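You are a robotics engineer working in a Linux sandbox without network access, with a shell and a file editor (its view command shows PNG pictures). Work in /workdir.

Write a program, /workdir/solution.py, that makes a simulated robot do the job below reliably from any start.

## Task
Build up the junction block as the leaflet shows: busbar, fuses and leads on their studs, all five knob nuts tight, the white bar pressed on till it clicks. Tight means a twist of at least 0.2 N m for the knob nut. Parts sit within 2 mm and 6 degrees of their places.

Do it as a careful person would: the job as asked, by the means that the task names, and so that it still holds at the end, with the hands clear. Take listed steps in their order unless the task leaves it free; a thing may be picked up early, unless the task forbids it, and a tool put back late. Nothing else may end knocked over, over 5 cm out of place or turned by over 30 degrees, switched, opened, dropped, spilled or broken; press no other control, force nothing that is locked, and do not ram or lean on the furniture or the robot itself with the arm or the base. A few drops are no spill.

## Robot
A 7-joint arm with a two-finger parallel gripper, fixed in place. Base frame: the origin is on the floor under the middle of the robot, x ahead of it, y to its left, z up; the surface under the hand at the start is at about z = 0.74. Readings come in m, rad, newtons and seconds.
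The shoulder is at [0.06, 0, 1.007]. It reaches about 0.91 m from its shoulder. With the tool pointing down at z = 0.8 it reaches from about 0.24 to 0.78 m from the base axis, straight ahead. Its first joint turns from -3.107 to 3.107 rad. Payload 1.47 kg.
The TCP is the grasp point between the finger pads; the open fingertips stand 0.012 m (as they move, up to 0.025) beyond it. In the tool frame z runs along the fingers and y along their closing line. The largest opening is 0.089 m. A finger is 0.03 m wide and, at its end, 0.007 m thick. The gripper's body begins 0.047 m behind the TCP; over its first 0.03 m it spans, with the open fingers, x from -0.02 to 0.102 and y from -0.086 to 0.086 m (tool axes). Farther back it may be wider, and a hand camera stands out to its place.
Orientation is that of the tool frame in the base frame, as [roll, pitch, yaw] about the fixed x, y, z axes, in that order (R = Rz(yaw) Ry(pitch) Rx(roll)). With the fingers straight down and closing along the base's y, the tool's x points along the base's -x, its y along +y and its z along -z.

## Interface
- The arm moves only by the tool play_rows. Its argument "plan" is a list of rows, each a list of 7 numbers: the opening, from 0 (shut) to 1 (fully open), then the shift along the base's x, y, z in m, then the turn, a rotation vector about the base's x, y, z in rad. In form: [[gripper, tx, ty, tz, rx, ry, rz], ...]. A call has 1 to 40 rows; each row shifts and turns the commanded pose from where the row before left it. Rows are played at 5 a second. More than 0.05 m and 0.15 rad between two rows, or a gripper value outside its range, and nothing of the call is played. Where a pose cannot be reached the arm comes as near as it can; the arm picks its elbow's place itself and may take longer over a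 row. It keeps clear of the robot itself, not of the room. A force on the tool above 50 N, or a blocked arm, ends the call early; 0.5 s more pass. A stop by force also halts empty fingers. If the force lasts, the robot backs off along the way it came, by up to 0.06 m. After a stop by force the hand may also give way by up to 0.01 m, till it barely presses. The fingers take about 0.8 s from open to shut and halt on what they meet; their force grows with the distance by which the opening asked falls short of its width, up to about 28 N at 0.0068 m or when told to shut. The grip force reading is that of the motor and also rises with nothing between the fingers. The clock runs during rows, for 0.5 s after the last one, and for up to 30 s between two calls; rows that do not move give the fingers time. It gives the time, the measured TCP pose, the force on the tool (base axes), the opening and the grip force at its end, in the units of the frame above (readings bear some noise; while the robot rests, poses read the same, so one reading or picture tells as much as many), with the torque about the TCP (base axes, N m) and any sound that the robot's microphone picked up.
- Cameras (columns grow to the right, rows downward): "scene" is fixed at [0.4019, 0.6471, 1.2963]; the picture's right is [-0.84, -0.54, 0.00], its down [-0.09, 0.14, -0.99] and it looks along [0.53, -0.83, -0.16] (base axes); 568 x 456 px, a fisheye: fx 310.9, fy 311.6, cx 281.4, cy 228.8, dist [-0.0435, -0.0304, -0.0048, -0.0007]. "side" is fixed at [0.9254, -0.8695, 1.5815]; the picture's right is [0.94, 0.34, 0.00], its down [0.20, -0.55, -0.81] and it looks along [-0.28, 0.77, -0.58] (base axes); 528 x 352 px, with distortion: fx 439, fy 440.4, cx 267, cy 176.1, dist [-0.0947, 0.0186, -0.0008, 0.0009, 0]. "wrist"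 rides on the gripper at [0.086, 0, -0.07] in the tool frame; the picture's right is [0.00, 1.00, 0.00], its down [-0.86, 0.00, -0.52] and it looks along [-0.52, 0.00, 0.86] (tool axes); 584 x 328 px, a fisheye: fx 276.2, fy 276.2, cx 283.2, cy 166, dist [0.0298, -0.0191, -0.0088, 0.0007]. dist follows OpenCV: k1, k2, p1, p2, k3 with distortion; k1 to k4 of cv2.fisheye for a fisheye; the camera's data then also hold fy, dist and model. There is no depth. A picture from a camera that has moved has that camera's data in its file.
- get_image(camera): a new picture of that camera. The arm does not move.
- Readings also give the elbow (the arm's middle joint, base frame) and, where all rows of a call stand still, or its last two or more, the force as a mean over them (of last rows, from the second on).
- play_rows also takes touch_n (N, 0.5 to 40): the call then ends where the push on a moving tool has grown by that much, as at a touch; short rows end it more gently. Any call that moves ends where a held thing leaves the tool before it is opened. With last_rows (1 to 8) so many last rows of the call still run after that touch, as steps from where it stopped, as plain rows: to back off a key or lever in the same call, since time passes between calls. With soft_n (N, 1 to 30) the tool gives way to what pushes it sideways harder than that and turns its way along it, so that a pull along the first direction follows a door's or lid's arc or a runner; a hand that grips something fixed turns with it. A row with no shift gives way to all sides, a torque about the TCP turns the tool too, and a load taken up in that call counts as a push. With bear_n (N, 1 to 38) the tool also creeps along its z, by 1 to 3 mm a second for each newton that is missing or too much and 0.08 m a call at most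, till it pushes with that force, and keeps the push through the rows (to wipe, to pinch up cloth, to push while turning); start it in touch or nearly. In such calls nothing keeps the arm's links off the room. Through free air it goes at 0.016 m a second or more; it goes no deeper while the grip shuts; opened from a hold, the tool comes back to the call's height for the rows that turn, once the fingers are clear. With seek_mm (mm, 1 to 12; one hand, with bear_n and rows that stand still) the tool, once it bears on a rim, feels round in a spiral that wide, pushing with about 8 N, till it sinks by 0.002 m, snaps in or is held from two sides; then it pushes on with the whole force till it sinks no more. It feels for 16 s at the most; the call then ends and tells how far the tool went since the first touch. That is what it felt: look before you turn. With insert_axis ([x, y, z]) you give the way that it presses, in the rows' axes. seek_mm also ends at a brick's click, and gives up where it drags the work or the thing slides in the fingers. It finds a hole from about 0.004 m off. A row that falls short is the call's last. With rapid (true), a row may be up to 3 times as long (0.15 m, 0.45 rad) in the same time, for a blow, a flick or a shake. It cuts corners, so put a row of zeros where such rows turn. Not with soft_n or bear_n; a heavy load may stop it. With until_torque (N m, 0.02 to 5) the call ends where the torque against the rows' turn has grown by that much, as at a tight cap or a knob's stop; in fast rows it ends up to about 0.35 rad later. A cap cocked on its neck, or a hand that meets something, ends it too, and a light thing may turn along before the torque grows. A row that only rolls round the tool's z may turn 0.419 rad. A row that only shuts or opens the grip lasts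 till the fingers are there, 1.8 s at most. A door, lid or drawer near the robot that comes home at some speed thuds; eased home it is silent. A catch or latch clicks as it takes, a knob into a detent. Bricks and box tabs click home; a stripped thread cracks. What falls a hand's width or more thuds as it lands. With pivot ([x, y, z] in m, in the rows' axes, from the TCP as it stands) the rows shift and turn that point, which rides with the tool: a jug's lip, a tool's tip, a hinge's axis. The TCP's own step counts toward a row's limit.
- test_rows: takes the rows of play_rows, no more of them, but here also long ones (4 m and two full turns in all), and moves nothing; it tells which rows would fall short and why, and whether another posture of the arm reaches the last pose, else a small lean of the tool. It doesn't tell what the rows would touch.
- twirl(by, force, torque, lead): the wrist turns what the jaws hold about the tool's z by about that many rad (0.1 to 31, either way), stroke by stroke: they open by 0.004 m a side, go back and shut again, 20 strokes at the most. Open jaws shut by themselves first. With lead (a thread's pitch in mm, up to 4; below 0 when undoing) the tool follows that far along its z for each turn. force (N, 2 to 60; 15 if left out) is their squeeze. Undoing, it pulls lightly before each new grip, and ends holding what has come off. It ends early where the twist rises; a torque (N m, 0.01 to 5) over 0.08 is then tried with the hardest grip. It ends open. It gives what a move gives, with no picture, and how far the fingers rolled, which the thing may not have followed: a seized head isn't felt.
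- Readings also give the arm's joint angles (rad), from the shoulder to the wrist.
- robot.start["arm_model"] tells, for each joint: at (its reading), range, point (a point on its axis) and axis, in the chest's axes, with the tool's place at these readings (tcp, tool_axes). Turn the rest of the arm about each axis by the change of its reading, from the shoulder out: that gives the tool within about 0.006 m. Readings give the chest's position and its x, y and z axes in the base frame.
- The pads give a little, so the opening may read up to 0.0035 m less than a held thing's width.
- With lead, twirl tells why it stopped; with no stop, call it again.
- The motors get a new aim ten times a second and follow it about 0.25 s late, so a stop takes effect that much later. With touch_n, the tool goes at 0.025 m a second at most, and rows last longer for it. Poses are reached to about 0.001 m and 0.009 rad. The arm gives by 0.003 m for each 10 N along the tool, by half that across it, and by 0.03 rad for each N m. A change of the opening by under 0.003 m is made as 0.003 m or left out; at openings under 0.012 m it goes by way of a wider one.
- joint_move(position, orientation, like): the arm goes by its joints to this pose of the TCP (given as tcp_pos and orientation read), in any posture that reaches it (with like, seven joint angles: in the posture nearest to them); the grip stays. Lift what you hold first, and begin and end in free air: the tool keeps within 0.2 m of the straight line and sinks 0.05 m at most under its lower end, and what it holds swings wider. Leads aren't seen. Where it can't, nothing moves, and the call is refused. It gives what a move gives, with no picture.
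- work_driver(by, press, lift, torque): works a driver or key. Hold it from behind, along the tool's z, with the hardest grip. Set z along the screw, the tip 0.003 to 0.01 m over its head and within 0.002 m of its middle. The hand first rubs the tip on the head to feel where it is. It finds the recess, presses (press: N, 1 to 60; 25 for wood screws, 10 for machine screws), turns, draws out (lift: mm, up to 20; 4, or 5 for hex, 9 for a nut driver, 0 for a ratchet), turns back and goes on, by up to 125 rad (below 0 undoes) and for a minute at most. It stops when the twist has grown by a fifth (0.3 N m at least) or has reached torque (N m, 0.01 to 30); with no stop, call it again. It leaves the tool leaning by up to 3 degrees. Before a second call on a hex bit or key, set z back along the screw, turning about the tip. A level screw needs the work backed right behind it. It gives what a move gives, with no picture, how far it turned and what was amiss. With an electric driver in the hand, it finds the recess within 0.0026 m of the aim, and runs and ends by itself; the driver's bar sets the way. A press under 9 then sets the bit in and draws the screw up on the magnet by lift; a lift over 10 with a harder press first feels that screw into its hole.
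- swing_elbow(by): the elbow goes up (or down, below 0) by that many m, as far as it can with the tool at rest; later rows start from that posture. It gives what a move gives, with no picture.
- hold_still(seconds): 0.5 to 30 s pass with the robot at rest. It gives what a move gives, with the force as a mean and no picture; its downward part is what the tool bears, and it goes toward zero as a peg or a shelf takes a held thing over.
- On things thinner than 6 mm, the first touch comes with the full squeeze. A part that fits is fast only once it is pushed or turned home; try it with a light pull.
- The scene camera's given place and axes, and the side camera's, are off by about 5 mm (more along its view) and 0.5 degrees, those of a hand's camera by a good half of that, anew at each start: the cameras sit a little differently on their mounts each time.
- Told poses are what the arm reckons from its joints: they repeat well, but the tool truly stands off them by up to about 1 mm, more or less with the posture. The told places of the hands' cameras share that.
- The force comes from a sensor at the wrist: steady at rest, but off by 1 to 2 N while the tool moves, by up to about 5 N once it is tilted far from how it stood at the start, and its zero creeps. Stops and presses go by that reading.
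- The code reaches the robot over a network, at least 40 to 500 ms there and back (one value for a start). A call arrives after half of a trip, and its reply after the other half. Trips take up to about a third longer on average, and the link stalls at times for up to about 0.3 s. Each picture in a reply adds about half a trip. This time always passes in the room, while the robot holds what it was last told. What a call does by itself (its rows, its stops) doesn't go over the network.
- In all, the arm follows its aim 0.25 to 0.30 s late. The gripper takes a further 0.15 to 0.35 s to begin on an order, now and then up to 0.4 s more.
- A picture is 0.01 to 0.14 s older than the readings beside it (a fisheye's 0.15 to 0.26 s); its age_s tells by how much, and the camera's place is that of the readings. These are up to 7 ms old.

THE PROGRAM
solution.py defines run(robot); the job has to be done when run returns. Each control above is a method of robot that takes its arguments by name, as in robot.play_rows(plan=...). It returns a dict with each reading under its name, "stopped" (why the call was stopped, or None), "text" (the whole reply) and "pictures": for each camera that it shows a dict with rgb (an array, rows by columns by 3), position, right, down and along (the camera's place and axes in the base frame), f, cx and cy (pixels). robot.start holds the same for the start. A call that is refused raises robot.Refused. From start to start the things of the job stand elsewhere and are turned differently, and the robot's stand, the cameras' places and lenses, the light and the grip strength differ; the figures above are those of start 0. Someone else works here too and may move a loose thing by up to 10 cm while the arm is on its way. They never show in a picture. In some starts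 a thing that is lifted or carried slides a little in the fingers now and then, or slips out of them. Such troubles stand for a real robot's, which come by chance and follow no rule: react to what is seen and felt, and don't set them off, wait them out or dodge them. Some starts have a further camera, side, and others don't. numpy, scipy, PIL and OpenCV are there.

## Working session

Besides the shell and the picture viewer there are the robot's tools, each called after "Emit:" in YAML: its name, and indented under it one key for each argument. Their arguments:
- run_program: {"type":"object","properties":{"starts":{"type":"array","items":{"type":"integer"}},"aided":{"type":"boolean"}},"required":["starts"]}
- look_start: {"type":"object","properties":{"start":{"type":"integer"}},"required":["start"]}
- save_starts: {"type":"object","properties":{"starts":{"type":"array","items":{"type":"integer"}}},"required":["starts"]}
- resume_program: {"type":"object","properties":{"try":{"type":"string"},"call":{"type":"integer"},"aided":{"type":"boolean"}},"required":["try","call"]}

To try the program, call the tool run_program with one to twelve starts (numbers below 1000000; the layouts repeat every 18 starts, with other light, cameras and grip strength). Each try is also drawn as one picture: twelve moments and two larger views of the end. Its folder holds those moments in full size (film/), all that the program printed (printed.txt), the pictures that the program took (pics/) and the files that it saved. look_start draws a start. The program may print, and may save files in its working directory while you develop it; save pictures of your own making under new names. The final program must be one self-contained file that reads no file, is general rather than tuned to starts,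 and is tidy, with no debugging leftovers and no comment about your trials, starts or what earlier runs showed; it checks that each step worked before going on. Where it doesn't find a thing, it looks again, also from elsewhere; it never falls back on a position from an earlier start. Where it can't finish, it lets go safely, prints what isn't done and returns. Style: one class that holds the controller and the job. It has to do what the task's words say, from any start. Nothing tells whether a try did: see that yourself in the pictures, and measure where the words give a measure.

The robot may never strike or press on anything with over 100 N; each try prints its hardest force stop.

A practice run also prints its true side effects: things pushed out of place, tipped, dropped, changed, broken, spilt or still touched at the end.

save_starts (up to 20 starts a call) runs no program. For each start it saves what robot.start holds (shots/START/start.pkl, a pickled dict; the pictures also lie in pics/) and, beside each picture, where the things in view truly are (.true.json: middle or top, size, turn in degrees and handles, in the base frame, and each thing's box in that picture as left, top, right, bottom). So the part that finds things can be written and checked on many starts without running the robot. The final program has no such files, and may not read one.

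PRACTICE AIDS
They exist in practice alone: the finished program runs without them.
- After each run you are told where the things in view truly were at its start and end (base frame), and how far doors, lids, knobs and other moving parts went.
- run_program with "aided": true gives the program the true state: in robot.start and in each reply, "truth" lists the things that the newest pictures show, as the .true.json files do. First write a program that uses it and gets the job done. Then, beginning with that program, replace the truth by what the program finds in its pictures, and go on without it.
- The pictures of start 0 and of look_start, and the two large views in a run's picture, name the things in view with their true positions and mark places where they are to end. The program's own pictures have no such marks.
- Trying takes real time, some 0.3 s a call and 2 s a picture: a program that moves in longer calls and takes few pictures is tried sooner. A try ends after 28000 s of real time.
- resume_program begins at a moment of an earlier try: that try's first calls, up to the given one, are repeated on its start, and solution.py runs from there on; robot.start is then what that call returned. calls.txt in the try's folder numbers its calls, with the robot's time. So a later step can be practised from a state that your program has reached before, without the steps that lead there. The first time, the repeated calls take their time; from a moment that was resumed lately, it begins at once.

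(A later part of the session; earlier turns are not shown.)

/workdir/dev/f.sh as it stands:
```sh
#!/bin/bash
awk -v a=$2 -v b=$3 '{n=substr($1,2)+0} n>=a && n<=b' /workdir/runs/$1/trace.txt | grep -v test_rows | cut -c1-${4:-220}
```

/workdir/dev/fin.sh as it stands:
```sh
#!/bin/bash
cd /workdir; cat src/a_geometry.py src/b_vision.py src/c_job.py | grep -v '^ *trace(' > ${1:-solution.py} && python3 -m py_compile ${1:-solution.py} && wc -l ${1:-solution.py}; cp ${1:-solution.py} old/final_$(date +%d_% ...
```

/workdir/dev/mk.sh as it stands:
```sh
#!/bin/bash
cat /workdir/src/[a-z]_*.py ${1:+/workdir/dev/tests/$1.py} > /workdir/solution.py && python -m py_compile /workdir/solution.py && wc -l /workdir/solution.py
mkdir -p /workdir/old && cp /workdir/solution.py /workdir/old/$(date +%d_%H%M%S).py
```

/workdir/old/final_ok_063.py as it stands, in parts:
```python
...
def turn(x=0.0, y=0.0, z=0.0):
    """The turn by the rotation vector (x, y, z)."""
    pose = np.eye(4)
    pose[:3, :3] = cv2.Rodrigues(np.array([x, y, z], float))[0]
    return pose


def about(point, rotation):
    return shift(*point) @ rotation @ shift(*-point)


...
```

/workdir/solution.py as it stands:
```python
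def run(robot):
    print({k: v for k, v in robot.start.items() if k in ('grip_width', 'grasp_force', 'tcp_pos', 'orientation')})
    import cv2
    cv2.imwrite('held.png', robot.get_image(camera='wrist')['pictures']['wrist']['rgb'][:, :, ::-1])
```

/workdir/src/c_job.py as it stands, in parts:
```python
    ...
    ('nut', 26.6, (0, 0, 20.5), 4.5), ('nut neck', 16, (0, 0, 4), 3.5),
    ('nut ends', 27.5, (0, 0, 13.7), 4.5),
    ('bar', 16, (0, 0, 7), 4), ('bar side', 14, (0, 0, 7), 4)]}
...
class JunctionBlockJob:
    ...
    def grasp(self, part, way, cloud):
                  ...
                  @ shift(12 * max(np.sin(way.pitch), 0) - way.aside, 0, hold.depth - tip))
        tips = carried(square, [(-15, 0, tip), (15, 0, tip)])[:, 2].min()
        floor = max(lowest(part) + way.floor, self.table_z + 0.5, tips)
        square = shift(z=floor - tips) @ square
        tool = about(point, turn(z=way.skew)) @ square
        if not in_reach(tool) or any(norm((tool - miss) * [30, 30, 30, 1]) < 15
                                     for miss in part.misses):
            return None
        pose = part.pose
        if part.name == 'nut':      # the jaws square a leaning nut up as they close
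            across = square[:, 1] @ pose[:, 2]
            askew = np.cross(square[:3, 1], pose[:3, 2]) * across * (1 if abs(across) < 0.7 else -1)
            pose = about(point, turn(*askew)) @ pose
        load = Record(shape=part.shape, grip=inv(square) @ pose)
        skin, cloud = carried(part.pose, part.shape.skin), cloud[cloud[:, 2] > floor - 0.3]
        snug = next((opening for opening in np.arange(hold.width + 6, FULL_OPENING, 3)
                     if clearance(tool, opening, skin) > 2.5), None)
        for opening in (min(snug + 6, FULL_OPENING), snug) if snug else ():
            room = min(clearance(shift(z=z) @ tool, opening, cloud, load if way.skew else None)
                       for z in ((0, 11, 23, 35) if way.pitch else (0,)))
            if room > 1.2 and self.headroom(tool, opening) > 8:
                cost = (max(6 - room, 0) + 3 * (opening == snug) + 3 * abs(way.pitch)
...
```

```bash
cd /workdir; cp old/final_ok_063.py solution.py; python3 - <<'EOF'
p='src/c_job.py'
s=open(p).read()
old="""        pose = part.pose
        if part.name == 'nut':      # the jaws square a leaning nut up as they close
            across = square[:, 1] @ pose[:, 2]
            askew = np.cross(square[:3, 1], pose[:3, 2]) * across * (1 if abs(across) < 0.7 else -1)
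            pose = about(point, turn(*askew)) @ pose
"""
new="""        pose, across = part.pose, square[:, 1] @ part.pose[:, 2]
        if part.name == 'nut' and abs(across) < 0.7:    # the jaws square a leaning nut up
            pose = about(point, turn(*np.cross(square[:3, 1], pose[:3, 2]) * across)) @ pose
"""
assert old in s
s=s.replace(old,new)
old="('nut ends', 27.5, (0, 0, 13.7), 4.5)"
assert old in s
s=s.replace(old,"('nut ends', 29, (0, 0, 13.7), 4.5)")
open(p,'w').write(s)
EOF
for f in inject over nuts; do echo "=== $f"; cat dev/tests/$f.py; done; cat src/z_dev.py
```

```text
=== inject


class Dropper:
    """Practice only: lets carried parts fall at random."""
    def __init__(s, robot, J, chance):
        s.robot, s.J, s.chance, s.Refused = robot, J, chance, robot.Refused
        s.rng = np.random.default_rng(zlib.crc32(robot.start['pictures']['wrist']['rgb'].tobytes()))
        s.part = None; s.left = None

    def __getattr__(s, name):
        return getattr(s.robot, name)

    def play_rows(s, plan, **k):
        J = s.J
        if J.held is not s.part:
            s.part = J.held
            s.left = s.rng.uniform(20, 280) if J.held and s.rng.random() < s.chance else None
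        if s.left is not None and not k and plan[0][0] == 0:
            way = np.cumsum([1000 * norm(row[1:4]) for row in plan])
            if way[-1] > s.left:
                n = int(np.argmax(way > s.left)); s.left = None
                rows = [list(r) for r in plan[:n + 2]]
                for r in rows[max(n - 1, 0):]: r[0] = (J.width + 12) / FULL_OPENING
                rows += [[rows[-1][0]] + [0.0] * 6] * 3
                s.robot.play_rows(plan=rows[:40])
                r = dict(s.robot.play_rows(plan=[[0.0] * 7] * 3))
                r['stopped'] = 'the held thing left the tool (practice)'
                say(f'#{len(LOG)} t={r["t"]:.0f} DROP', J.held.name, 'over', carried(inv(J.block.pose), 1000 * np.array(r['tcp_pos'])).round(), r['grip_width'])
                return r
            s.left -= way[-1]
        return s.robot.play_rows(plan=plan, **k)


def script(J):
    J.robot = Dropper(J.robot, J, 0.3)
    J.run()
=== over


class Dropper:
    """Practice only: lets long parts fall while they are carried over or close to the block."""
    def __init__(s, robot, J, chance):
        s.robot, s.J, s.chance, s.Refused = robot, J, chance, robot.Refused
        s.rng = np.random.default_rng(zlib.crc32(robot.start['pictures']['wrist']['rgb'].tobytes()))
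        s.had = set()

    def __getattr__(s, name):
        return getattr(s.robot, name)

    def play_rows(s, plan, **k):
        J = s.J
        if J.held and J.held.name == J.to_do[0][0] and J.held.name not in s.had and not k and plan[0][0] == 0 and len(plan) > 5:
            P = carried(inv(J.block.pose), J.aim[:3, 3] + np.cumsum([1000 * np.array(row[1:4]) for row in plan], 0))
            over = np.flatnonzero((P[:, 0] > -165) & (P[:, 0] < 45) & (abs(P[:, 1]) < 115) & (P[:, 2] > 80))
            if len(over) > 2 and norm(P[-1] - P[0]) > 60:
                s.had.add(J.held.name)
                if s.rng.random() < s.chance:
                    n = int(s.rng.choice(over[:-2]))
                    rows = [list(r) for r in plan[:n + 2]]
                    for r in rows[max(n - 1, 0):]: r[0] = (J.width + 12) / FULL_OPENING
                    rows += [[rows[-1][0]] + [0.0] * 6] * 3
                    s.robot.play_rows(plan=rows[:40])
                    r = dict(s.robot.play_rows(plan=[[0.0] * 7] * 3))
                    r['stopped'] = 'the held thing left the tool (practice)'
                    say(f'#{len(LOG)} t={r["t"]:.0f} DROP', J.held.name, 'over', carried(inv(J.block.pose), 1000 * np.array(r['tcp_pos'])).round(), r['grip_width'])
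                    return r
        return s.robot.play_rows(plan=plan, **k)


def script(J):
    J.robot = Dropper(J.robot, J, 0.65)
    J.to_do = [step for step in J.to_do if step[0] != 'nut']
    J.run()
=== nuts


def script(J):
    """Practice only: lets nuts fall round the built-up block, each time that one is ready to go on."""
    rng = np.random.default_rng(zlib.crc32(J.robot.start['pictures']['wrist']['rgb'].tobytes()))
    thread_on, left = J.thread_on, [4]

    def drop(part, place):
        if part.name == 'nut' and left[0] and J.seat_poses(part, place):
            left[0] -= 1
            while True:
                l = rng.uniform((-215, -140), (70, 140))
                if not (-150 < l[0] < -60 and abs(l[1]) < 85) or rng.random() < 0.3: break
            point = carried(J.block.pose, (*l, rng.uniform(128, 140)))
            if J.travel(drawn_in(shift(*point) @ hand(bearing(point - SHOULDER) + rng.uniform(-1, 1)))):
                J.set_opening(45); J.set_opening(0)
                say(f'#{len(LOG)} DROP nut over', l.round())
                raise RuntimeError('dropped (practice)')
        return thread_on(part, place)
    J.thread_on = drop
    J.to_do = J.to_do[:7] + J.to_do[-1:]
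    next_part = J.next_part
    J.next_part = lambda name, place: next((t for t in J.things if name == 'nut' == t.name and t.setbacks and not t.done), None) or next_part(name, place)
    J.install = lambda name, seat, install=J.install: persist(install, name, seat, left)
    J.run()


def persist(install, name, seat, left):
    try:
        install(name, seat)
    except RuntimeError as error:
        if 'could not be brought' not in str(error) and 'practice' not in str(error): raise
        install(name, seat)


# ---- development only
import pickle, time, traceback, sys, zlib
np.set_printoptions(precision=2, suppress=True, linewidth=200)
LOG = []
TRACE = []
SNAP = []
OUT = [None]


def say(*a):
    OUT[0].write(' '.join(str(x) for x in a) + '\n'); OUT[0].flush()


def p6(T):
    return f'[{T[0,3]:.1f} {T[1,3]:.1f} {T[2,3]:.1f} | {np.degrees(rotation_vector(T)).round(1)}]'


def true_error(name, pose, frame=np.eye(4)):
    truth = next((e[2]['truth'] for e in LOG[::-1] if e[0] == 'get_image' and e[2].get('truth')), [])
    words = name.replace('bar', 'clamp').replace('busclamp', 'busbar').split()
    c = carried(pose, SHAPES[name].middle)
    cand = [t for t in truth if all(w in t['name'] for w in words) and 'board' not in t['name']]
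    if not cand: return ''
    t = min(cand, key=lambda t: norm(1000 * np.array(t['centre']) - c))
    return f'TRUE {((1000 * np.array(t["centre"]) - c) @ frame[:3, :3]).round(1)} tilt {t.get("tilt")}'


def trace(tag, *a):
    J = a[-1]; r = J.reply; head = f'#{len(LOG)} t={r["t"]:.0f} {tag}'
    F = f'F={np.round(r.get("mean force", r["ft_force"]), 1)} Tz={r["ft_torque"][2]:.2f} w={J.width:.1f}'
    if tag == 'identify':
        b = a[1]
        say(head, a[0], 'none' if b is None else f'at {carried(b.pose, SHAPES[a[0]].middle).round(1)} yaw {np.degrees(bearing(b.pose[:,0])):.0f} tilt {np.degrees(tilt(b.pose)):.1f} list {np.degrees(list_angle(b.pose)):.0f} sup {b.support:.2f} right {b.fill.right:.2f} news {b.fill.news:.2f}',
            [(int(np.degrees(tilt(f.pose))), round(float(f.merit), 2)) for f in sorted(a[2], key=lambda f: -f.merit)][:3], '' if b is None else true_error(a[0], b.pose))
        if b is not None: TRACE.append((len(LOG), tag, a[0], b.pose))
        SNAP.append((len(LOG), [(t.name, t.pose.copy(), t.done, t is a[3]) for t in J.things], a[3].setbacks))
    elif tag in ('inspect', 'reference'):
        part = a[0]; pads = J.tool @ shift(z=TIP - 5); fits = [f for f in a[1:3] if hasattr(f, 'support')]
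        d = [p6(inv(pads) @ f.pose @ inv(J.tool @ part.grip) @ pads) + f' {f.support:.2f}' for f in fits]
        say(head, *d, f'px {a[3]:.1f}' if tag == 'inspect' else '', f'w={J.width:.1f}', true_error(part.name, J.tool @ part.grip, J.tool))
        TRACE.append((len(LOG), tag, part.name, fits[-1].pose)); TRACE.append((len(LOG), tag + '0', part.name, J.tool @ part.grip))
    elif tag == 'hover':
        part, fit, fill, g = a[:4]
        say(head, (carried(fit.pose, part.shape.middle) - middle(part)).round(2), f'sup {fit.support:.2f} right {fill[0].right if fill else -1:.2f} cost {g.cost:.1f} state {arm_state(g.tool)} q7 {r["joint angles"][6]}')
        TRACE.append((len(LOG), tag, part.name, fit.pose))
    elif tag in ('gripped', 'down'):
        say(head, f'short {a[1]:.1f}', F, arm_state(J.aim) if tag == 'down' else '')
    elif tag == 'thread':
        part, short, block, target = a[:4]
        say(head, f'short {short:.1f} block {(block.pose - J.block.pose)[:2, 3]} sup {block.support:.2f} off {((J.tool @ part.grip) - target)[:3, 3]}', F)
    elif tag == 'seated':
        part, fit, fill, error = a[:4]
        say(head, part.name, p6(error), f'sup {fit.support:.2f} right {fill[0].right if fill else -1:.2f}'); TRACE.append((len(LOG), tag, part.name, fit.pose))
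    elif tag in ('stroke', 'twirl', 'press'):
        extra = [l for l in r['text'].split('\n') if l.startswith(('heard', 'fingers', 'strokes'))]
        say(head, *[round(float(x), 1) if isinstance(x, float) else x for x in a[:-2]], (J.tool - a[-2])[:3, 3], F, (r['stopped'] or '')[:70], extra)
    else:
        say(head, *[round(float(x), 1) if isinstance(x, float) else x for x in a[:-1]], F)


class Recorder:
    def __init__(s, robot):
        s.robot = robot; s.start = dict(robot.start); s.Refused = robot.Refused
        if 'tcp_pos' not in s.start: s.start.update({k: v for k, v in robot.hold_still(seconds=0.5).items() if k != 'pictures'})
        if 'wrist' not in (s.start.get('pictures') or {}): s.start['pictures'] = robot.get_image(camera='wrist')['pictures']

    def __getattr__(s, name):
        def call(**k):
            r = getattr(s.robot, name)(**k)
            LOG.append((name, k, r))
            if name != 'test_rows' and name != 'get_image':
                odd = [l for l in r['text'].split('\n') if l.startswith('heard')]
                if odd or (r['stopped'] and 'as much as was asked' not in r['stopped']):
                    say(f'#{len(LOG)} t={r["t"]:.0f} !!', name, (r['stopped'] or '')[:160], odd, r['tcp_pos'], r['grip_width'])
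            elif name == 'test_rows' and 'would fall short' in r:
                say(f'#{len(LOG)} test_rows', str(r['would fall short'])[:200])
            return r
        return call


def run(robot):
    import builtins
    OUT[0] = open('trace.txt', 'w')
    globals()['print'] = lambda *a: (say(f'#{len(LOG)} PRINT', *a), builtins.print(*a))
    t = time.process_time()
    job = JunctionBlockJob(Recorder(robot))
    try:
        script(job) if 'script' in globals() else job.run()
    except Exception:
        say(traceback.format_exc()); builtins.print(traceback.format_exc()[-600:])
    finally:
        say('cpu', time.process_time() - t, 'table', job.table_z, 'mount', p6(job.mount), 'block', job.block and p6(job.block.pose))
        pickle.dump(dict(start=job.robot.start, log=LOG, trace=TRACE, snap=SNAP, mount=job.mount, balance=job.balance, things=[(t.name, t.pose, t.done) for t in job.things], table=job.table_z, state={k: getattr(job, k) for k in ('things', 'table', 'block', 'mount', 'balance', 'table_z')}), open('log.pkl', 'wb'))
```

```bash
cd /workdir; dev/mk.sh inject
```

```text
1956 /workdir/solution.py
```

Emit:
run_program:
  starts: [200,201,202,203,204,205,206,207]
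  aided: true

```text
start 200: the program ran to its end; ended at 2455 s after 1222 calls; force stops 0; side effects: none; picture: runs/065_start200/film.png
truly, at the start (base frame, m): copper busbar middle [0.405, -0.523, 0.759], turned -141.0 degrees; yellow strip fuse middle [0.192, -0.591, 0.747], turned -2.0 degrees; blue strip fuse middle [0.49, -0.06, 0.747], turned -33.0 degrees; red battery lead middle [0.841, 0.111, 0.746], turned -16.0 degrees; yellow battery lead middle [0.705, -0.037, 0.746], turned -178.0 degrees; blue battery lead middle [0.647, -0.319, 0.746], turned -48.0 degrees; knob nut middle [0.48, -0.376, 0.754], turned 12.0 degrees; knob nut middle [0.298, -0.289, 0.754], turned 38.0 degrees; knob nut middle [0.198, -0.377, 0.754], turned 106.0 degrees; knob nut middle [0.324, -0.138, 0.754], turned 140.0 degrees; knob nut middle [0.428, -0.413, 0.762], turned -85.0 degrees; white clamp bar middle [0.861, -0.165, 0.747], turned 164.0 degrees; green strip fuse middle [0.226, -0.339, 0.747], turned -135.0 degrees
truly, at the end (base frame, m): copper busbar middle [0.562, -0.28, 0.781], turned 45.0 degrees; yellow strip fuse middle [0.583, -0.223, 0.787], turned -135.0 degrees; blue strip fuse middle [0.506, -0.301, 0.787], turned -135.0 degrees; red battery lead middle [0.501, -0.217, 0.789], turned -135.0 degrees; yellow battery lead middle [0.521, -0.16, 0.791], turned -135.0 degrees; blue battery lead middle [0.444, -0.238, 0.791], turned -135.0 degrees; knob nut middle [0.601, -0.241, 0.798], turned -167.0 degrees; knob nut middle [0.524, -0.318, 0.798], turned 118.0 degrees; knob nut middle [0.565, -0.205, 0.801], turned -36.0 degrees; knob nut middle [0.488, -0.282, 0.801], turned 59.0 degrees; knob nut middle [0.562, -0.279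, 0.8], turned 78.0 degrees; white clamp bar middle [0.467, -0.184, 0.806], turned 45.0 degrees; green strip fuse middle [0.226, -0.339, 0.747], turned -135.0 degrees; nut board middle [0.388, -0.502, 0.749], turned -141.0 degrees; leaflet middle [0.734, -0.445, 0.873], turned -131.0 degrees
busbar: a move ended early (the held thing left the tool (practice))
blue fuse: a move ended early (the held thing left the tool (practice))
blue fuse: a move ended early (the held thing left the tool (practice))
yellow fuse: a move ended early (the held thing left the tool (practice))
yellow fuse: a move ended early (stopped in row 20: the held thing left the tool; the commanded pose is now the measured one)
yellow fuse: a move ended early (the held thing left the tool (practice))
yellow fuse: a move ended early (stopped in row 5: the held thing left the tool; the commanded pose is now the measured one)
yellow fuse: a move ended early (the held thing left the tool (practice))
yellow fuse: a move ended early (the held thing left the tool (practice))
nut: a move ended early (the held thing left the tool (practice))
nut: a move ended early (the held thing left the tool (practice))
nut: a move ended early (the held thing left the tool (practice))
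nut: a move ended early (stopped in row 8: the held thing left the tool; the commanded pose is now the measured one)
nut: a move ended early (the held thing left the tool (practice))
bar: a move ended early (the held thing left the tool (practice))
The junction block is built up.

start 201: the program ran to its end; ended at 2018 s after 1021 calls; force stops 0; side effects: none; picture: runs/065_start201/film.png
truly, at the start (base frame, m): copper busbar middle [0.345, -0.664, 0.759], turned -162.0 degrees; yellow strip fuse middle [0.322, -0.462, 0.747], turned 144.0 degrees; blue strip fuse middle [0.377, -0.402, 0.747], turned -166.0 degrees; red battery lead middle [0.566, -0.173, 0.746], turned -89.0 degrees; yellow battery lead middle [0.704, -0.25, 0.746], turned -47.0 degrees; blue battery lead middle [0.716, -0.074, 0.746], turned -55.0 degrees; knob nut middle [0.428, -0.261, 0.754], turned -175.0 degrees; knob nut middle [0.4, -0.343, 0.754], turned -133.0 degrees; knob nut middle [0.13, -0.577, 0.754], turned 25.0 degrees; knob nut middle [0.408, -0.482, 0.754], turned 106.0 degrees; knob nut middle [0.658, -0.5, 0.754], turned 56.0 degrees; white clamp bar middle [0.778, -0.351, 0.747], turned -127.0 degrees; green strip fuse middle [0.262, -0.516, 0.747], turned -135.0 degrees
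truly, at the end (base frame, m): copper busbar middle [0.598, -0.456, 0.781], turned -135.0 degrees; yellow strip fuse middle [0.619, -0.399, 0.787], turned -135.0 degrees; blue strip fuse middle [0.541, -0.477, 0.787], turned 45.0 degrees; red battery lead middle [0.536, -0.394, 0.789], turned -135.0 degrees; yellow battery lead middle [0.556, -0.337, 0.791], turned -135.0 degrees; blue battery lead middle [0.478, -0.414, 0.791], turned -135.0 degrees; knob nut middle [0.16, -0.077, 0.058], turned 136.0 degrees; knob nut middle [0.598, -0.456, 0.8], turned -62.0 degrees; knob nut middle [0.559, -0.495, 0.798], turned 9.0 degrees; knob nut middle [0.637, -0.417, 0.798], turned 68.0 degrees; knob nut middle [0.601, -0.381, 0.801], turned 61.0 degrees; white clamp bar middle [0.681, -0.024, 0.747], turned -139.0 degrees; leaflet middle [0.812, -0.563, 0.873], turned -129.0 degrees; nut board middle [0.337, -0.639, 0.749], turned -162.0 degrees; green strip fuse middle [0.262, -0.516, 0.747], turned -135.0 degrees
busbar: the jaws did not close on it
blue fuse: a move ended early (the held thing left the tool (practice))
blue fuse: it could not be gripped where it lay
blue fuse: a move ended early (stopped in row 5: the held thing left the tool; the commanded pose is now the measured one)
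nut: a move ended early (the held thing left the tool (practice))
nut: a move ended early (the held thing left the tool (practice))
nut: a move ended early (the held thing left the tool (practice))
nut: a move ended early (the held thing left the tool (practice))
nut: it was not found
nut: a move ended early (stopped in row 5: the held thing left the tool; the commanded pose is now the measured one)
nut: a move ended early (the held thing left the tool (practice))
Stopped: nut: it was not found. Not done: nut, bar

start 202: the program ran to its end; ended at 2004 s after 902 calls; force stops 0; side effects: none; picture: runs/065_start202/film.png
truly, at the start (base frame, m): copper busbar middle [0.367, -0.551, 0.759], turned -135.0 degrees; yellow strip fuse middle [0.236, -0.355, 0.747], turned 112.0 degrees; blue strip fuse middle [0.319, -0.28, 0.747], turned 53.0 degrees; red battery lead middle [0.608, -0.158, 0.746], turned -129.0 degrees; yellow battery lead middle [0.718, -0.119, 0.746], turned 66.0 degrees; blue battery lead middle [0.765, 0.022, 0.746], turned -111.0 degrees; knob nut middle [0.65, -0.467, 0.754], turned -134.0 degrees; knob nut middle [0.547, -0.503, 0.754], turned -158.0 degrees; knob nut middle [0.274, -0.67, 0.754], turned -169.0 degrees; knob nut middle [0.318, -0.372, 0.754], turned -141.0 degrees; knob nut middle [0.481, -0.519, 0.754], turned -79.0 degrees; white clamp bar middle [0.815, -0.258, 0.747], turned -130.0 degrees; green strip fuse middle [0.262, -0.445, 0.747], turned -135.0 degrees; nut board middle [0.348, -0.532, 0.749], turned -135.0 degrees
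truly, at the end (base frame, m): copper busbar middle [0.598, -0.386, 0.781], turned -135.0 degrees; yellow strip fuse middle [0.619, -0.329, 0.787], turned -135.0 degrees; blue strip fuse middle [0.541, -0.406, 0.787], turned 45.0 degrees; red battery lead middle [0.535, -0.322, 0.789], turned -135.0 degrees; yellow battery lead middle [0.557, -0.266, 0.791], turned -135.0 degrees; blue battery lead middle [0.478, -0.344, 0.791], turned -135.0 degrees; knob nut middle [0.523, -0.389, 0.801], turned -90.0 degrees; knob nut middle [0.637, -0.347, 0.798], turned -116.0 degrees; knob nut middle [0.601, -0.311, 0.801], turned 57.0 degrees; knob nut middle [0.559, -0.424, 0.798], turned 155.0 degrees; knob nut middle [0.598, -0.386, 0.8], turned 111.0 degrees; white clamp bar middle [0.502, -0.29, 0.806], turned -135.0 degrees; green strip fuse middle [0.262, -0.445, 0.747], turned -135.0 degrees; nut board middle [0.348, -0.532, 0.749], turned -135.0 degrees; leaflet middle [0.73, -0.561, 0.873], turned -141.0 degrees
busbar: a move ended early (the held thing left the tool (practice))
red lead: a move ended early (the held thing left the tool (practice))
nut: a move ended early (the held thing left the tool (practice))
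nut: a move ended early (stopped in row 5: the held thing left the tool; the commanded pose is now the measured one)
nut: a move ended early (the held thing left the tool (practice))
The junction block is built up.

start 203: the program ran to its end; ended at 2282 s after 1006 calls; force stops 0; side effects: none; picture: runs/065_start203/film.png
truly, at the start (base frame, m): copper busbar middle [0.723, -0.162, 0.759], turned -71.0 degrees; yellow strip fuse middle [0.591, -0.25, 0.747], turned 176.0 degrees; blue strip fuse middle [0.487, -0.041, 0.747], turned -145.0 degrees; red battery lead middle [0.664, 0.405, 0.746], turned -97.0 degrees; yellow battery lead middle [0.525, 0.272, 0.746], turned 127.0 degrees; blue battery lead middle [0.559, 0.594, 0.746], turned 71.0 degrees; knob nut middle [0.712, 0.002, 0.754], turned 75.0 degrees; knob nut middle [0.587, -0.182, 0.753], turned 110.0 degrees; knob nut middle [0.717, -0.03, 0.754], turned 173.0 degrees; knob nut middle [0.489, 0.175, 0.754], turned -5.0 degrees; knob nut middle [0.595, -0.321, 0.754], turned 12.0 degrees; white clamp bar middle [0.728, 0.545, 0.747], turned 52.0 degrees; green strip fuse middle [0.55, -0.13, 0.747], turned -90.0 degrees
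truly, at the end (base frame, m): copper busbar middle [0.745, 0.15, 0.781], turned -90.0 degrees; yellow strip fuse middle [0.72, 0.205, 0.787], turned -90.0 degrees; blue strip fuse middle [0.72, 0.094, 0.787], turned -90.0 degrees; red battery lead middle [0.657, 0.15, 0.789], turned -90.0 degrees; yellow battery lead middle [0.631, 0.205, 0.791], turned -90.0 degrees; blue battery lead middle [0.632, 0.095, 0.791], turned -90.0 degrees; knob nut middle [0.695, 0.205, 0.801], turned -17.0 degrees; knob nut middle [0.745, 0.095, 0.798], turned 107.0 degrees; knob nut middle [0.745, 0.15, 0.8], turned 111.0 degrees; knob nut middle [0.745, 0.205, 0.798], turned 50.0 degrees; knob nut middle [0.695, 0.095, 0.801], turned 136.0 degrees; white clamp bar middle [0.61, 0.15, 0.806], turned -90.0 degrees; green strip fuse middle [0.55, -0.13, 0.747], turned -90.0 degrees; leaflet middle [0.953, 0.155, 0.873], turned -101.0 degrees; nut board middle [0.698, -0.171, 0.749], turned -71.0 degrees
busbar: a move ended early (the held thing left the tool (practice))
busbar: a move ended early (the held thing left the tool (practice))
busbar: a move ended early (the held thing left the tool (practice))
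yellow fuse: a move ended early (the held thing left the tool (practice))
yellow fuse: a move ended early (the held thing left the tool (practice))
yellow fuse: a move ended early (the held thing left the tool (practice))
yellow lead: a move ended early (the held thing left the tool (practice))
red lead: a move ended early (the held thing left the tool (practice))
nut: a move ended early (the held thing left the tool (practice))
nut: a move ended early (the held thing left the tool (practice))
nut: a move ended early (the held thing left the tool (practice))
The junction block is built up.

start 204: the program ran to its end; ended at 2739 s after 1215 calls; force stops 0; side effects: none; picture: runs/065_start204/film.png
truly, at the start (base frame, m): copper busbar middle [0.546, -0.252, 0.759], turned -96.0 degrees; yellow strip fuse middle [0.354, -0.177, 0.747], turned 79.0 degrees; blue strip fuse middle [0.461, -0.51, 0.747], turned 42.0 degrees; red battery lead middle [0.498, 0.44, 0.746], turned 98.0 degrees; yellow battery lead middle [0.406, 0.155, 0.746], turned 154.0 degrees; blue battery lead middle [0.463, 0.335, 0.746], turned 84.0 degrees; knob nut middle [0.629, -0.16, 0.754], turned -132.0 degrees; knob nut middle [0.653, -0.064, 0.754], turned 130.0 degrees; knob nut middle [0.306, -0.362, 0.754], turned -172.0 degrees; knob nut middle [0.653, -0.26, 0.754], turned 81.0 degrees; knob nut middle [0.368, -0.088, 0.754], turned -73.0 degrees; white clamp bar middle [0.654, 0.169, 0.747], turned 85.0 degrees; leaflet middle [0.804, -0.018, 0.873], turned -85.0 degrees; nut board middle [0.52, -0.249, 0.749], turned -96.0 degrees; green strip fuse middle [0.4, -0.28, 0.747], turned -90.0 degrees
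truly, at the end (base frame, m): copper busbar middle [0.596, -0.001, 0.781], turned -90.0 degrees; yellow strip fuse middle [0.571, 0.055, 0.787], turned 90.0 degrees; blue strip fuse middle [0.57, -0.056, 0.787], turned -90.0 degrees; red battery lead middle [0.507, 0.0, 0.789], turned -90.0 degrees; yellow battery lead middle [0.482, 0.055, 0.791], turned -90.0 degrees; blue battery lead middle [0.482, -0.055, 0.791], turned -90.0 degrees; knob nut middle [0.595, 0.0, 0.8], turned 171.0 degrees; knob nut middle [0.595, 0.055, 0.798], turned 52.0 degrees; knob nut middle [0.595, -0.055, 0.798], turned 79.0 degrees; knob nut middle [0.545, 0.055, 0.801], turned 178.0 degrees; knob nut middle [0.545, -0.055, 0.801], turned -93.0 degrees; white clamp bar middle [0.46, 0.0, 0.806], turned -90.0 degrees; nut board middle [0.52, -0.249, 0.749], turned -96.0 degrees; green strip fuse middle [0.4, -0.28, 0.747], turned -90.0 degrees; leaflet middle [0.804, -0.018, 0.873], turned -85.0 degrees
blue fuse: a move ended early (stopped in row 16: the held thing left the tool; the commanded pose is now the measured one)
blue lead: a move ended early (the held thing left the tool (practice))
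blue lead: a move ended early (the held thing left the tool (practice))
yellow lead: a move ended early (the held thing left the tool (practice))
yellow lead: a move ended early (the held thing left the tool (practice))
yellow lead: a move ended early (stopped in row 6: the held thing left the tool; the commanded pose is now the measured one)
nut: a move ended early (the held thing left the tool (practice))
nut: a move ended early (the held thing left the tool (practice))
nut: a move ended early (the held thing left the tool (practice))
nut: a move ended early (the held thing left the tool (practice))
nut: it could not be gripped where it lay
nut: it could not be gripped where it lay
nut: it could not be gripped where it lay
nut: a move ended early (the held thing left the tool (practice))
The junction block is built up.

start 205: the program ran to its end; ended at 2543 s after 1197 calls; force stops 0; side effects: none; picture: runs/065_start205/film.png
truly, at the start (base frame, m): copper busbar middle [0.367, -0.48, 0.759], turned -135.0 degrees; yellow strip fuse middle [0.253, -0.621, 0.747], turned -51.0 degrees; blue strip fuse middle [0.528, -0.463, 0.747], turned 6.0 degrees; red battery lead middle [0.852, 0.013, 0.746], turned -155.0 degrees; yellow battery lead middle [0.463, -0.068, 0.746], turned 123.0 degrees; blue battery lead middle [0.796, -0.24, 0.746], turned -60.0 degrees; knob nut middle [0.175, -0.421, 0.754], turned -44.0 degrees; knob nut middle [0.284, -0.304, 0.754], turned 166.0 degrees; knob nut middle [0.235, -0.571, 0.754], turned -98.0 degrees; knob nut middle [0.371, -0.248, 0.754], turned -73.0 degrees; knob nut middle [0.431, -0.351, 0.754], turned 15.0 degrees; white clamp bar middle [0.654, -0.094, 0.747], turned 148.0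 degrees
truly, at the end (base frame, m): copper busbar middle [0.598, -0.315, 0.781], turned -135.0 degrees; yellow strip fuse middle [0.619, -0.258, 0.787], turned 46.0 degrees; blue strip fuse middle [0.541, -0.336, 0.787], turned 45.0 degrees; red battery lead middle [0.536, -0.252, 0.789], turned -135.0 degrees; yellow battery lead middle [0.556, -0.195, 0.791], turned -135.0 degrees; blue battery lead middle [0.478, -0.274, 0.791], turned -135.0 degrees; knob nut middle [0.559, -0.354, 0.798], turned 69.0 degrees; knob nut middle [0.598, -0.315, 0.8], turned -103.0 degrees; knob nut middle [0.601, -0.24, 0.801], turned 108.0 degrees; knob nut middle [0.637, -0.276, 0.798], turned -5.0 degrees; knob nut middle [0.543, -0.223, 0.775], turned -131.0 degrees; white clamp bar middle [0.654, -0.094, 0.747], turned 148.0 degrees; leaflet middle [0.831, -0.432, 0.873], turned -137.0 degrees; nut board middle [0.348, -0.461, 0.749], turned -135.0 degrees; green strip fuse middle [0.262, -0.375, 0.747], turned -135.0 degrees
busbar: a move ended early (the held thing left the tool (practice))
blue fuse: it is no longer where it was
blue fuse: a move ended early (the held thing left the tool (practice))
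blue fuse: a move ended early (the held thing left the tool (practice))
blue fuse: a move ended early (the held thing left the tool (practice))
blue lead: a move ended early (the held thing left the tool (practice))
yellow lead: a move ended early (the held thing left the tool (practice))
red lead: a move ended early (the held thing left the tool (practice))
red lead: a move ended early (the held thing left the tool (practice))
nut: a move ended early (the held thing left the tool (practice))
nut: it could not be gripped where it lay
nut: it could not be gripped where it lay
nut: a move ended early (the held thing left the tool (practice))
nut: it could not be gripped where it lay
nut: it could not be gripped where it lay
nut: it was not found
Stopped: nut: it was not found. Not done: nut, bar

start 206: the program ran to its end; ended at 2478 s after 1154 calls; force stops 0; side effects: none; picture: runs/065_start206/film.png
truly, at the start (base frame, m): copper busbar middle [0.405, -0.444, 0.759], turned -141.0 degrees; yellow strip fuse middle [0.261, -0.586, 0.747], turned -35.0 degrees; blue strip fuse middle [0.497, -0.522, 0.747], turned 146.0 degrees; red battery lead middle [0.78, 0.139, 0.746], turned 74.0 degrees; yellow battery lead middle [0.616, 0.027, 0.746], turned -174.0 degrees; blue battery lead middle [0.727, -0.083, 0.746], turned 65.0 degrees; knob nut middle [0.682, -0.185, 0.762], turned -106.0 degrees; knob nut middle [0.229, -0.422, 0.754], turned 165.0 degrees; knob nut middle [0.506, -0.09, 0.754], turned 93.0 degrees; knob nut middle [0.473, -0.346, 0.757], turned 12.0 degrees; knob nut middle [0.695, -0.343, 0.754], turned -119.0 degrees; white clamp bar middle [0.785, -0.219, 0.747], turned -117.0 degrees; green strip fuse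 middle [0.297, -0.339, 0.747], turned -135.0 degrees; nut board middle [0.388, -0.423, 0.749], turned -141.0 degrees
truly, at the end (base frame, m): copper busbar middle [0.633, -0.279, 0.781], turned -135.0 degrees; yellow strip fuse middle [0.655, -0.223, 0.787], turned 45.0 degrees; blue strip fuse middle [0.577, -0.3, 0.787], turned -135.0 degrees; red battery lead middle [0.571, -0.217, 0.789], turned -135.0 degrees; yellow battery lead middle [0.591, -0.16, 0.791], turned -135.0 degrees; blue battery lead middle [0.513, -0.237, 0.791], turned -135.0 degrees; knob nut middle [0.558, -0.282, 0.801], turned 77.0 degrees; knob nut middle [0.594, -0.318, 0.798], turned 23.0 degrees; knob nut middle [0.633, -0.279, 0.8], turned -111.0 degrees; knob nut middle [0.636, -0.205, 0.801], turned -94.0 degrees; knob nut middle [0.672, -0.241, 0.798], turned -100.0 degrees; white clamp bar middle [0.537, -0.184, 0.806], turned 45.0 degrees; nut board middle [0.388, -0.423, 0.749], turned -141.0 degrees; green strip fuse middle [0.297, -0.339, 0.747], turned -135.0 degrees; leaflet middle [0.77, -0.464, 0.873], turned -138.0 degrees
blue fuse: a move ended early (the held thing left the tool (practice))
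blue lead: a move ended early (the held thing left the tool (practice))
blue lead: a move ended early (the held thing left the tool (practice))
blue lead: a finger met something on the way down
blue lead: it was not felt where it was seen
blue lead: it could not be gripped where it lay
blue lead: a move ended early (the held thing left the tool (practice))
blue lead: a move ended early (the held thing left the tool (practice))
red lead: a move ended early (the held thing left the tool (practice))
nut: it is no longer where it was
nut: a move ended early (the held thing left the tool (practice))
nut: a move ended early (the held thing left the tool (practice))
nut: a move ended early (the held thing left the tool (practice))
bar: a move ended early (the held thing left the tool (practice))
The junction block is built up.

start 207: the program ran to its end; ended at 2356 s after 1142 calls; force stops 2, the hardest at 65 N; side effects: none; picture: runs/065_start207/film.png
truly, at the start (base frame, m): copper busbar middle [0.359, -0.475, 0.759], turned -125.0 degrees; yellow strip fuse middle [0.42, -0.126, 0.747], turned -32.0 degrees; blue strip fuse middle [0.451, -0.532, 0.747], turned 92.0 degrees; red battery lead middle [0.675, -0.058, 0.746], turned -166.0 degrees; yellow battery lead middle [0.485, -0.139, 0.746], turned -52.0 degrees; blue battery lead middle [0.771, 0.076, 0.746], turned 14.0 degrees; knob nut middle [0.23, -0.416, 0.754], turned 98.0 degrees; knob nut middle [0.511, -0.442, 0.754], turned 136.0 degrees; knob nut middle [0.149, -0.376, 0.754], turned -86.0 degrees; knob nut middle [0.386, -0.27, 0.754], turned 94.0 degrees; knob nut middle [0.562, -0.422, 0.754], turned 150.0 degrees; white clamp bar middle [0.754, -0.153, 0.747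], turned -140.0 degrees
truly, at the end (base frame, m): copper busbar middle [0.598, -0.314, 0.781], turned -135.0 degrees; yellow strip fuse middle [0.619, -0.258, 0.787], turned -135.0 degrees; blue strip fuse middle [0.542, -0.336, 0.787], turned 45.0 degrees; red battery lead middle [0.535, -0.252, 0.789], turned -135.0 degrees; yellow battery lead middle [0.556, -0.196, 0.791], turned -135.0 degrees; blue battery lead middle [0.478, -0.273, 0.791], turned -135.0 degrees; knob nut middle [0.601, -0.24, 0.801], turned 160.0 degrees; knob nut middle [0.598, -0.315, 0.8], turned -145.0 degrees; knob nut middle [0.523, -0.318, 0.801], turned 85.0 degrees; knob nut middle [0.559, -0.354, 0.798], turned 119.0 degrees; knob nut middle [0.637, -0.276, 0.798], turned -77.0 degrees; white clamp bar middle [0.502, -0.219, 0.806], turned 45.0 degrees; green strip fuse middle [0.262, -0.375, 0.747], turned -135.0 degrees; nut board middle [0.338, -0.46, 0.749], turned -125.0 degrees; leaflet middle [0.745, -0.476, 0.873], turned -128.0 degrees
busbar: it does not sit in its place
busbar: a move ended early (stopped in row 4: the force on the tool passed its limit at 65 N (the readings are from after the stop); the commanded pose is now the measured one)
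busbar: a move ended early (stopped in row 3: the force on the tool passed its limit at 54 N (the readings are from after the stop); the commanded pose is now the measured one)
blue fuse: it is no longer where it was
blue fuse: a move ended early (the held thing left the tool (practice))
blue fuse: it does not sit in its place
yellow lead: a move ended early (the held thing left the tool (practice))
yellow lead: a move ended early (the held thing left the tool (practice))
yellow lead: a move ended early (the held thing left the tool (practice))
nut: a move ended early (the held thing left the tool (practice))
bar: a move ended early (the held thing left the tool (practice))
bar: it did not click, so it is taken to lie upside down
bar: it is no longer where it was
The junction block is built up.
```

```bash
cd /workdir; cp old/final_ok_063.py solution.py; dev/f.sh 065_start207 30 200 250; echo; dev/f.sh 065_start201 30 140 250
```

```text
#48 t=101 identify yellow lead at [ 483.4 -138.2  746. ] yaw 37 tilt 0.1 list 0 sup 0.38 right 0.83 news 0.74 [(0, 2.18), (119, 1.93), (119, 1.93)] TRUE [ 1.6 -0.8  0. ] tilt 0
#51 t=112 hover [ 2.19  2.19 -0.  ] sup 0.76 right 0.74 cost 2.7 state [ -0.38 426.03 765.63  -2.11   0.     0.  ] q7 1.983
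#54 t=118 gripped short 0.0 F=[0.1 0.2 0.4] Tz=0.00 w=12.8 
#55 t=118 reference [0.6 -0.0 0.0 | [ 0. -0. -0.]] 0.17  w=12.8 TRUE [ 2.5 -0.2 -0. ] tilt 0
#59 t=132 down short -3.5 F=[0.  0.3 0.4] Tz=0.00 w=12.8 [ -0.15 466.57 766.2   -1.93  -0.     0.  ]
#70 t=151 identify busbar at [ 358.6 -475.1  759. ] yaw 55 tilt 0.0 list -0 sup 0.40 right 0.83 news 0.69 [(0, 2.22), (45, 1.96), (45, 1.84)] TRUE [0.4 0.1 0. ] tilt 0
#73 t=164 hover [ 1.45 -0.45  0.  ] sup 0.81 right 0.84 cost 0.3 state [ -1.01 561.14 779.5    1.97   0.     0.  ] q7 -1.965
#76 t=169 gripped short 0.0 F=[0.1 0.1 0.2] Tz=0.00 w=20.0 
#77 t=169 reference [-0.2 1.0 0.0 | [-0.   0.2  0.2]] 0.67  w=20.0 TRUE [0.3 0.5 0. ] tilt 0
#81 t=174 inspect [0.0 0.1 0.0 | [ 0.   0.  -0.1]] 0.64 [-0.3 -0.1 2.7 | [ 0.   2.2 -0. ]] 0.66 px 0.0 w=20.0 TRUE [ 0.6 -1.  -0.9] tilt 0
#83 t=177 thread short 15.3 block [-0.63 -0.57] sup 0.25 off [-0.44  0.54 15.29] F=[-0.3  0.   0.7] Tz=0.00 w=20.0
#84 t=184 !! play_rows stopped in row 6: it sank and bears again, or is held from two sides; the commanded pose is now the measured one [] [0.5973, -0.3151, 0.8038] 0.02
#84 t=184 thread short 2.3 block [-0.63 -0.57] sup 0.25 off [ 1.06 -2.26  2.29] F=[-0.1  0.3  1.5] Tz=0.00 w=20.0
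#87 t=187 seated busbar [-2.0 -2.8 -0.0 | [ 0.  -0.   0.1]] sup 0.67 right 0.85
#87 PRINT busbar: it does not sit in its place
#98 t=204 identify busbar at [ 597.9 -315.7  776. ] yaw 45 tilt 3.4 list -3 sup 0.52 right 0.90 news 0.71 [(3, 2.33), (45, 2.25), (45, 2.12)] TRUE [0.1 0.7 5. ] tilt 0
#101 t=222 hover [-1.6   1.29 -0.  ] sup 0.55 right 0.98 cost 3.2 state [ -0.53 623.68 796.5   -1.83   0.     0.  ] q7 1.614
#104 t=227 gripped short 0.0 F=[ 1.3 -0.8  0.2] Tz=0.09 w=21.2 
#105 t=227 reference [0.0 0.0 -0.0 | [ 0. -0.  0.]] 0.02  w=21.2 TRUE [-0.9 -0.2 -5. ] tilt 0
#106 t=228 !! play_rows stopped in row 4: the force on the tool passed its limit at 65 N (the readings are from after the stop); the commanded pose is now the measured one [] [0.5972, -0.3157, 0.8007] 0.0204
#106 PRINT busbar: a move ended early (stopped in row 4: the force on the tool passed its limit at 65 N (the readings are from after the stop); the commanded pose is now the measured one)
#108 t=231 !! play_rows stopped in row 3: the force on the tool passed its limit at 54 N (the readings are from after the stop); the commanded pose is now the measured one [] [0.5972, -0.3155, 0.8021] 0.02
#108 PRINT busbar: a move ended early (stopped in row 3: the force on the tool passed its limit at 54 N (the readings are from after the stop); the commanded pose is now the measured one)
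#112 t=241 down short 3.1 F=[0.2 0.5 0.1] Tz=0.01 w=20.0 [ -1.44 519.88 765.1   -1.     0.01   0.  ]
#123 t=256 identify busbar at [ 126.8 -513.   741. ] yaw 40 tilt 0.0 list 0 sup 0.41 right 0.85 news 0.79 [(0, 2.27), (45, 1.84), (45, 1.82)] TRUE [ 1.2 -2.   0. ] tilt 0
#126 t=261 hover [-0.65 -0.13  0.  ] sup 0.15 right 0.84 cost 0.1 state [ -1.44 517.37 764.5    2.14   0.     0.  ] q7 -2.22
#129 t=267 gripped short 0.0 F=[0.  0.5 1.5] Tz=0.02 w=20.0 
#130 t=267 reference [-0.6 0.7 -0.0 | [-0.  0.  0.]] 0.51  w=20.0 TRUE [ 0.8  0.1 -1. ] tilt 0
#134 t=274 inspect [-0.0 0.1 0.0 | [-0.   0.1 -0. ]] 0.64 [0.0 0.1 0.7 | [-0.  -0.5  0. ]] 0.69 px 0.0 w=20.0 TRUE [ 1.3 -0.4 -1. ] tilt 0
#136 t=276 thread short 14.2 block [-0.06 -0.97] sup 0.34 off [ 0.44 -0.05 14.16] F=[ 0.4 -0.3 -0.2] Tz=0.00 w=20.0
#137 t=281 !! play_rows stopped in row 6: it sank and bears again, or is held from two sides; the commanded pose is now the measured one [] [0.598, -0.3145, 0.805] 0.02
#137 t=281 thread short -1.0 block [-0.06 -0.97] sup 0.34 off [ 0.86 -1.15 -1.04] F=[ 0.  -0.7  0.7] Tz=0.00 w=20.0
#140 t=284 seated busbar [-0.9 -2.0 -0.0 | [ 0.   0.  -0.8]] sup 0.60 right 0.85
#149 t=297 identify blue fuse at [ 448.7 -530.5  746.3] yaw 2 tilt 0.0 list 0 sup 0.34 right 0.78 news 0.71 [(0, 2.11), (179, 1.76), (89, 1.62)] TRUE [ 2.3 -1.5  0.7] tilt 0
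#152 t=301 hover [0. 0. 0.] sup 0.00 right 0.00 cost 0.2 state [ -0.94 657.69 769.    -2.17   0.     0.  ] q7 1.869
#152 PRINT blue fuse: it is no longer where it was
#163 t=317 identify blue fuse at [ 476.  -479.4  746.3] yaw 174 tilt 0.0 list 0 sup 0.29 right 0.79 news 0.72 [(0, 1.98), (179, 1.81), (90, 1.78)] TRUE [-0.  -2.6  0.7] tilt 0
#172 t=329 identify blue fuse at [ 476.4 -479.3  746.3] yaw 174 tilt 0.0 list -0 sup 0.29 right 0.76 news 0.68 [(0, 2.04), (179, 1.9), (89, 1.77)] TRUE [-0.4 -2.7  0.7] tilt 0
#175 t=333 hover [ 0.62 -0.36 -0.  ] sup 0.61 right 0.84 cost 0.3 state [ -0.86 634.97 769.    -2.4    0.     0.  ] q7 2.047
#178 t=338 gripped short 0.0 F=[-0.1  0.2  0.3] Tz=0.00 w=18.8 
#179 t=338 reference [-0.3 0.5 -0.0 | [ 0. -0.  0.]] 0.27  w=18.8 TRUE [ 0.1 -0.5 -0.7] tilt 0
#183 t=347 DROP blue fuse over [ -9. -85.  94.] 0.0
#183 PRINT blue fuse: a move ended early (the held thing left the tool (practice))
#194 t=376 identify blue fuse at [ 505.  -403.1  751.4] yaw -2 tilt 8.6 list -2 sup 0.33 right 0.79 news 0.71 [(8, 2.01), (8, 1.98), (0, 1.81)] TRUE [-1.  -0.9 -2.4] tilt 8

#48 t=94 identify bar at [ 776.9 -352.5  747.6] yaw 53 tilt 0.0 list 0 sup 0.58 right 0.90 news 0.83 [(0, 2.48), (89, 2.22), (10, 2.03)] TRUE [ 1.1  1.5 -0.6] tilt 0
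#51 t=99 hover [ 0.35  1.22 -0.  ] sup 0.68 right 0.93 cost 8.2 state [ -0.46 794.83 770.63   0.73   0.37  -0.41] q7 -0.885
#54 t=104 gripped short 0.0 F=[-1.2  0.6  1.6] Tz=0.02 w=16.0 
#55 t=104 reference [0.1 -0.4 0.0 | [ 0.1  0.  -0.2]] 0.55  w=16.0 TRUE [0.1 0.2 0.8] tilt 1
#59 t=114 down short -0.0 F=[-1.   0.2 -0.4] Tz=-0.01 w=16.0 [ -0.05 616.33 772.8    0.76   0.38  -0.4 ]
#70 t=137 identify blue fuse at [ 376.1 -402.3  747.4] yaw 104 tilt 0.0 list 0 sup 0.62 right 0.81 news 0.76 [(0, 2.4), (179, 1.54), (90, 1.43)] TRUE [ 0.9  0.3 -0.4] tilt 0
#73 t=146 hover [0.2  0.31 0.  ] sup 0.73 right 0.79 cost 3.3 state [ -0.9  511.63 770.1   -0.43   0.     0.  ] q7 0.497
#76 t=151 gripped short 0.0 F=[ 0.2  0.5 -0.1] Tz=0.02 w=19.2 
#77 t=151 reference [0.1 -0.3 0.0 | [-0.  -0.  -0.1]] 0.61  w=19.2 TRUE [ 0.2 -1.4  0.4] tilt 0
#81 t=159 down short -0.1 F=[ 0.   0.6 -0.1] Tz=0.01 w=18.8 [ -0.92 480.31 770.2    0.     0.    -0.  ]
#92 t=182 identify busbar at [ 343.8 -664.4  760.1] yaw 18 tilt 0.0 list 0 sup 0.61 right 0.87 news 0.75 [(0, 2.47), (45, 2.18), (0, 2.06)] TRUE [ 1.2  0.4 -1.1] tilt 0
#95 t=196 hover [ 0.62  0.1  -0.  ] sup 0.66 right 0.85 cost 4.4 state [ -1.16 720.94 786.94   1.82  -0.29  -0.07] q7 -1.588
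#98 t=202 gripped short 0.0 F=[0.5 0.7 1.5] Tz=0.01 w=0.0 
#98 PRINT busbar: the jaws did not close on it
#109 t=226 identify busbar at [ 340.6 -659.3  760.1] yaw 31 tilt 0.0 list 0 sup 0.67 right 0.86 news 0.76 [(0, 2.51), (18, 2.31), (45, 2.21)] TRUE [ 0.4  0.3 -1.1] tilt 0
#112 t=239 hover [0.67 0.18 0.  ] sup 0.85 right 0.88 cost 0.0 state [ -1.17 716.54 780.6    1.71   0.     0.  ] q7 -1.663
#115 t=245 gripped short 0.0 F=[ 0.2  0.  -0.5] Tz=0.02 w=20.0 
#116 t=245 reference [-0.5 0.0 -0.0 | [ 0.  -0.  -0.1]] 0.73  w=20.0 TRUE [0.2 0.7 1.1] tilt 0
#120 t=250 inspect [-0.0 0.0 0.0 | [ 0.   0.1 -0.2]] 0.56 [-0.1 -0.2 3.5 | [ 0.   3.7 -0. ]] 0.62 px 0.0 w=20.0 TRUE [0.  0.2 0.7] tilt 0
#122 t=253 thread short 13.8 block [0.74 0.61] sup 0.40 off [ 0.1  -0.62 13.84] F=[ 0.2  0.6 -1.1] Tz=0.01 w=20.0
#123 t=257 !! play_rows stopped in row 6: it sank and bears again, or is held from two sides; the commanded pose is now the measured one [] [0.5989, -0.4563, 0.812] 0.02
#123 t=257 thread short 6.4 block [0.74 0.61] sup 0.40 off [-0.71 -0.39  6.47] F=[-0.4  1.1  0.8] Tz=-0.03 w=20.0
#125 t=258 inspect [0.1 0.1 0.0 | [-0.  -0.1 -0. ]] 0.63 [0.1 0.1 -0.2 | [-0.  -0.9 -0.1]] 0.67 px 0.0 w=20.0 TRUE [ 1.2  0.2 -2.6] tilt 4
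#127 t=262 thread short -0.8 block [0.38 1.05] sup 0.41 off [ 0.14  0.03 -0.8 ] F=[-0.1  0.7 -0.1] Tz=0.00 w=20.0
#130 t=266 seated busbar [0.5 0.0 0.0 | [-0.   0.   0.3]] sup 0.54 right 0.85
#139 t=279 identify blue fuse at [ 350.9 -382.7  747.4] yaw 127 tilt 0.0 list 0 sup 0.67 right 0.82 news 0.78 [(0, 2.5), (179, 1.63), (90, 1.45)] TRUE [ 1.1  0.7 -0.4] tilt 0
```

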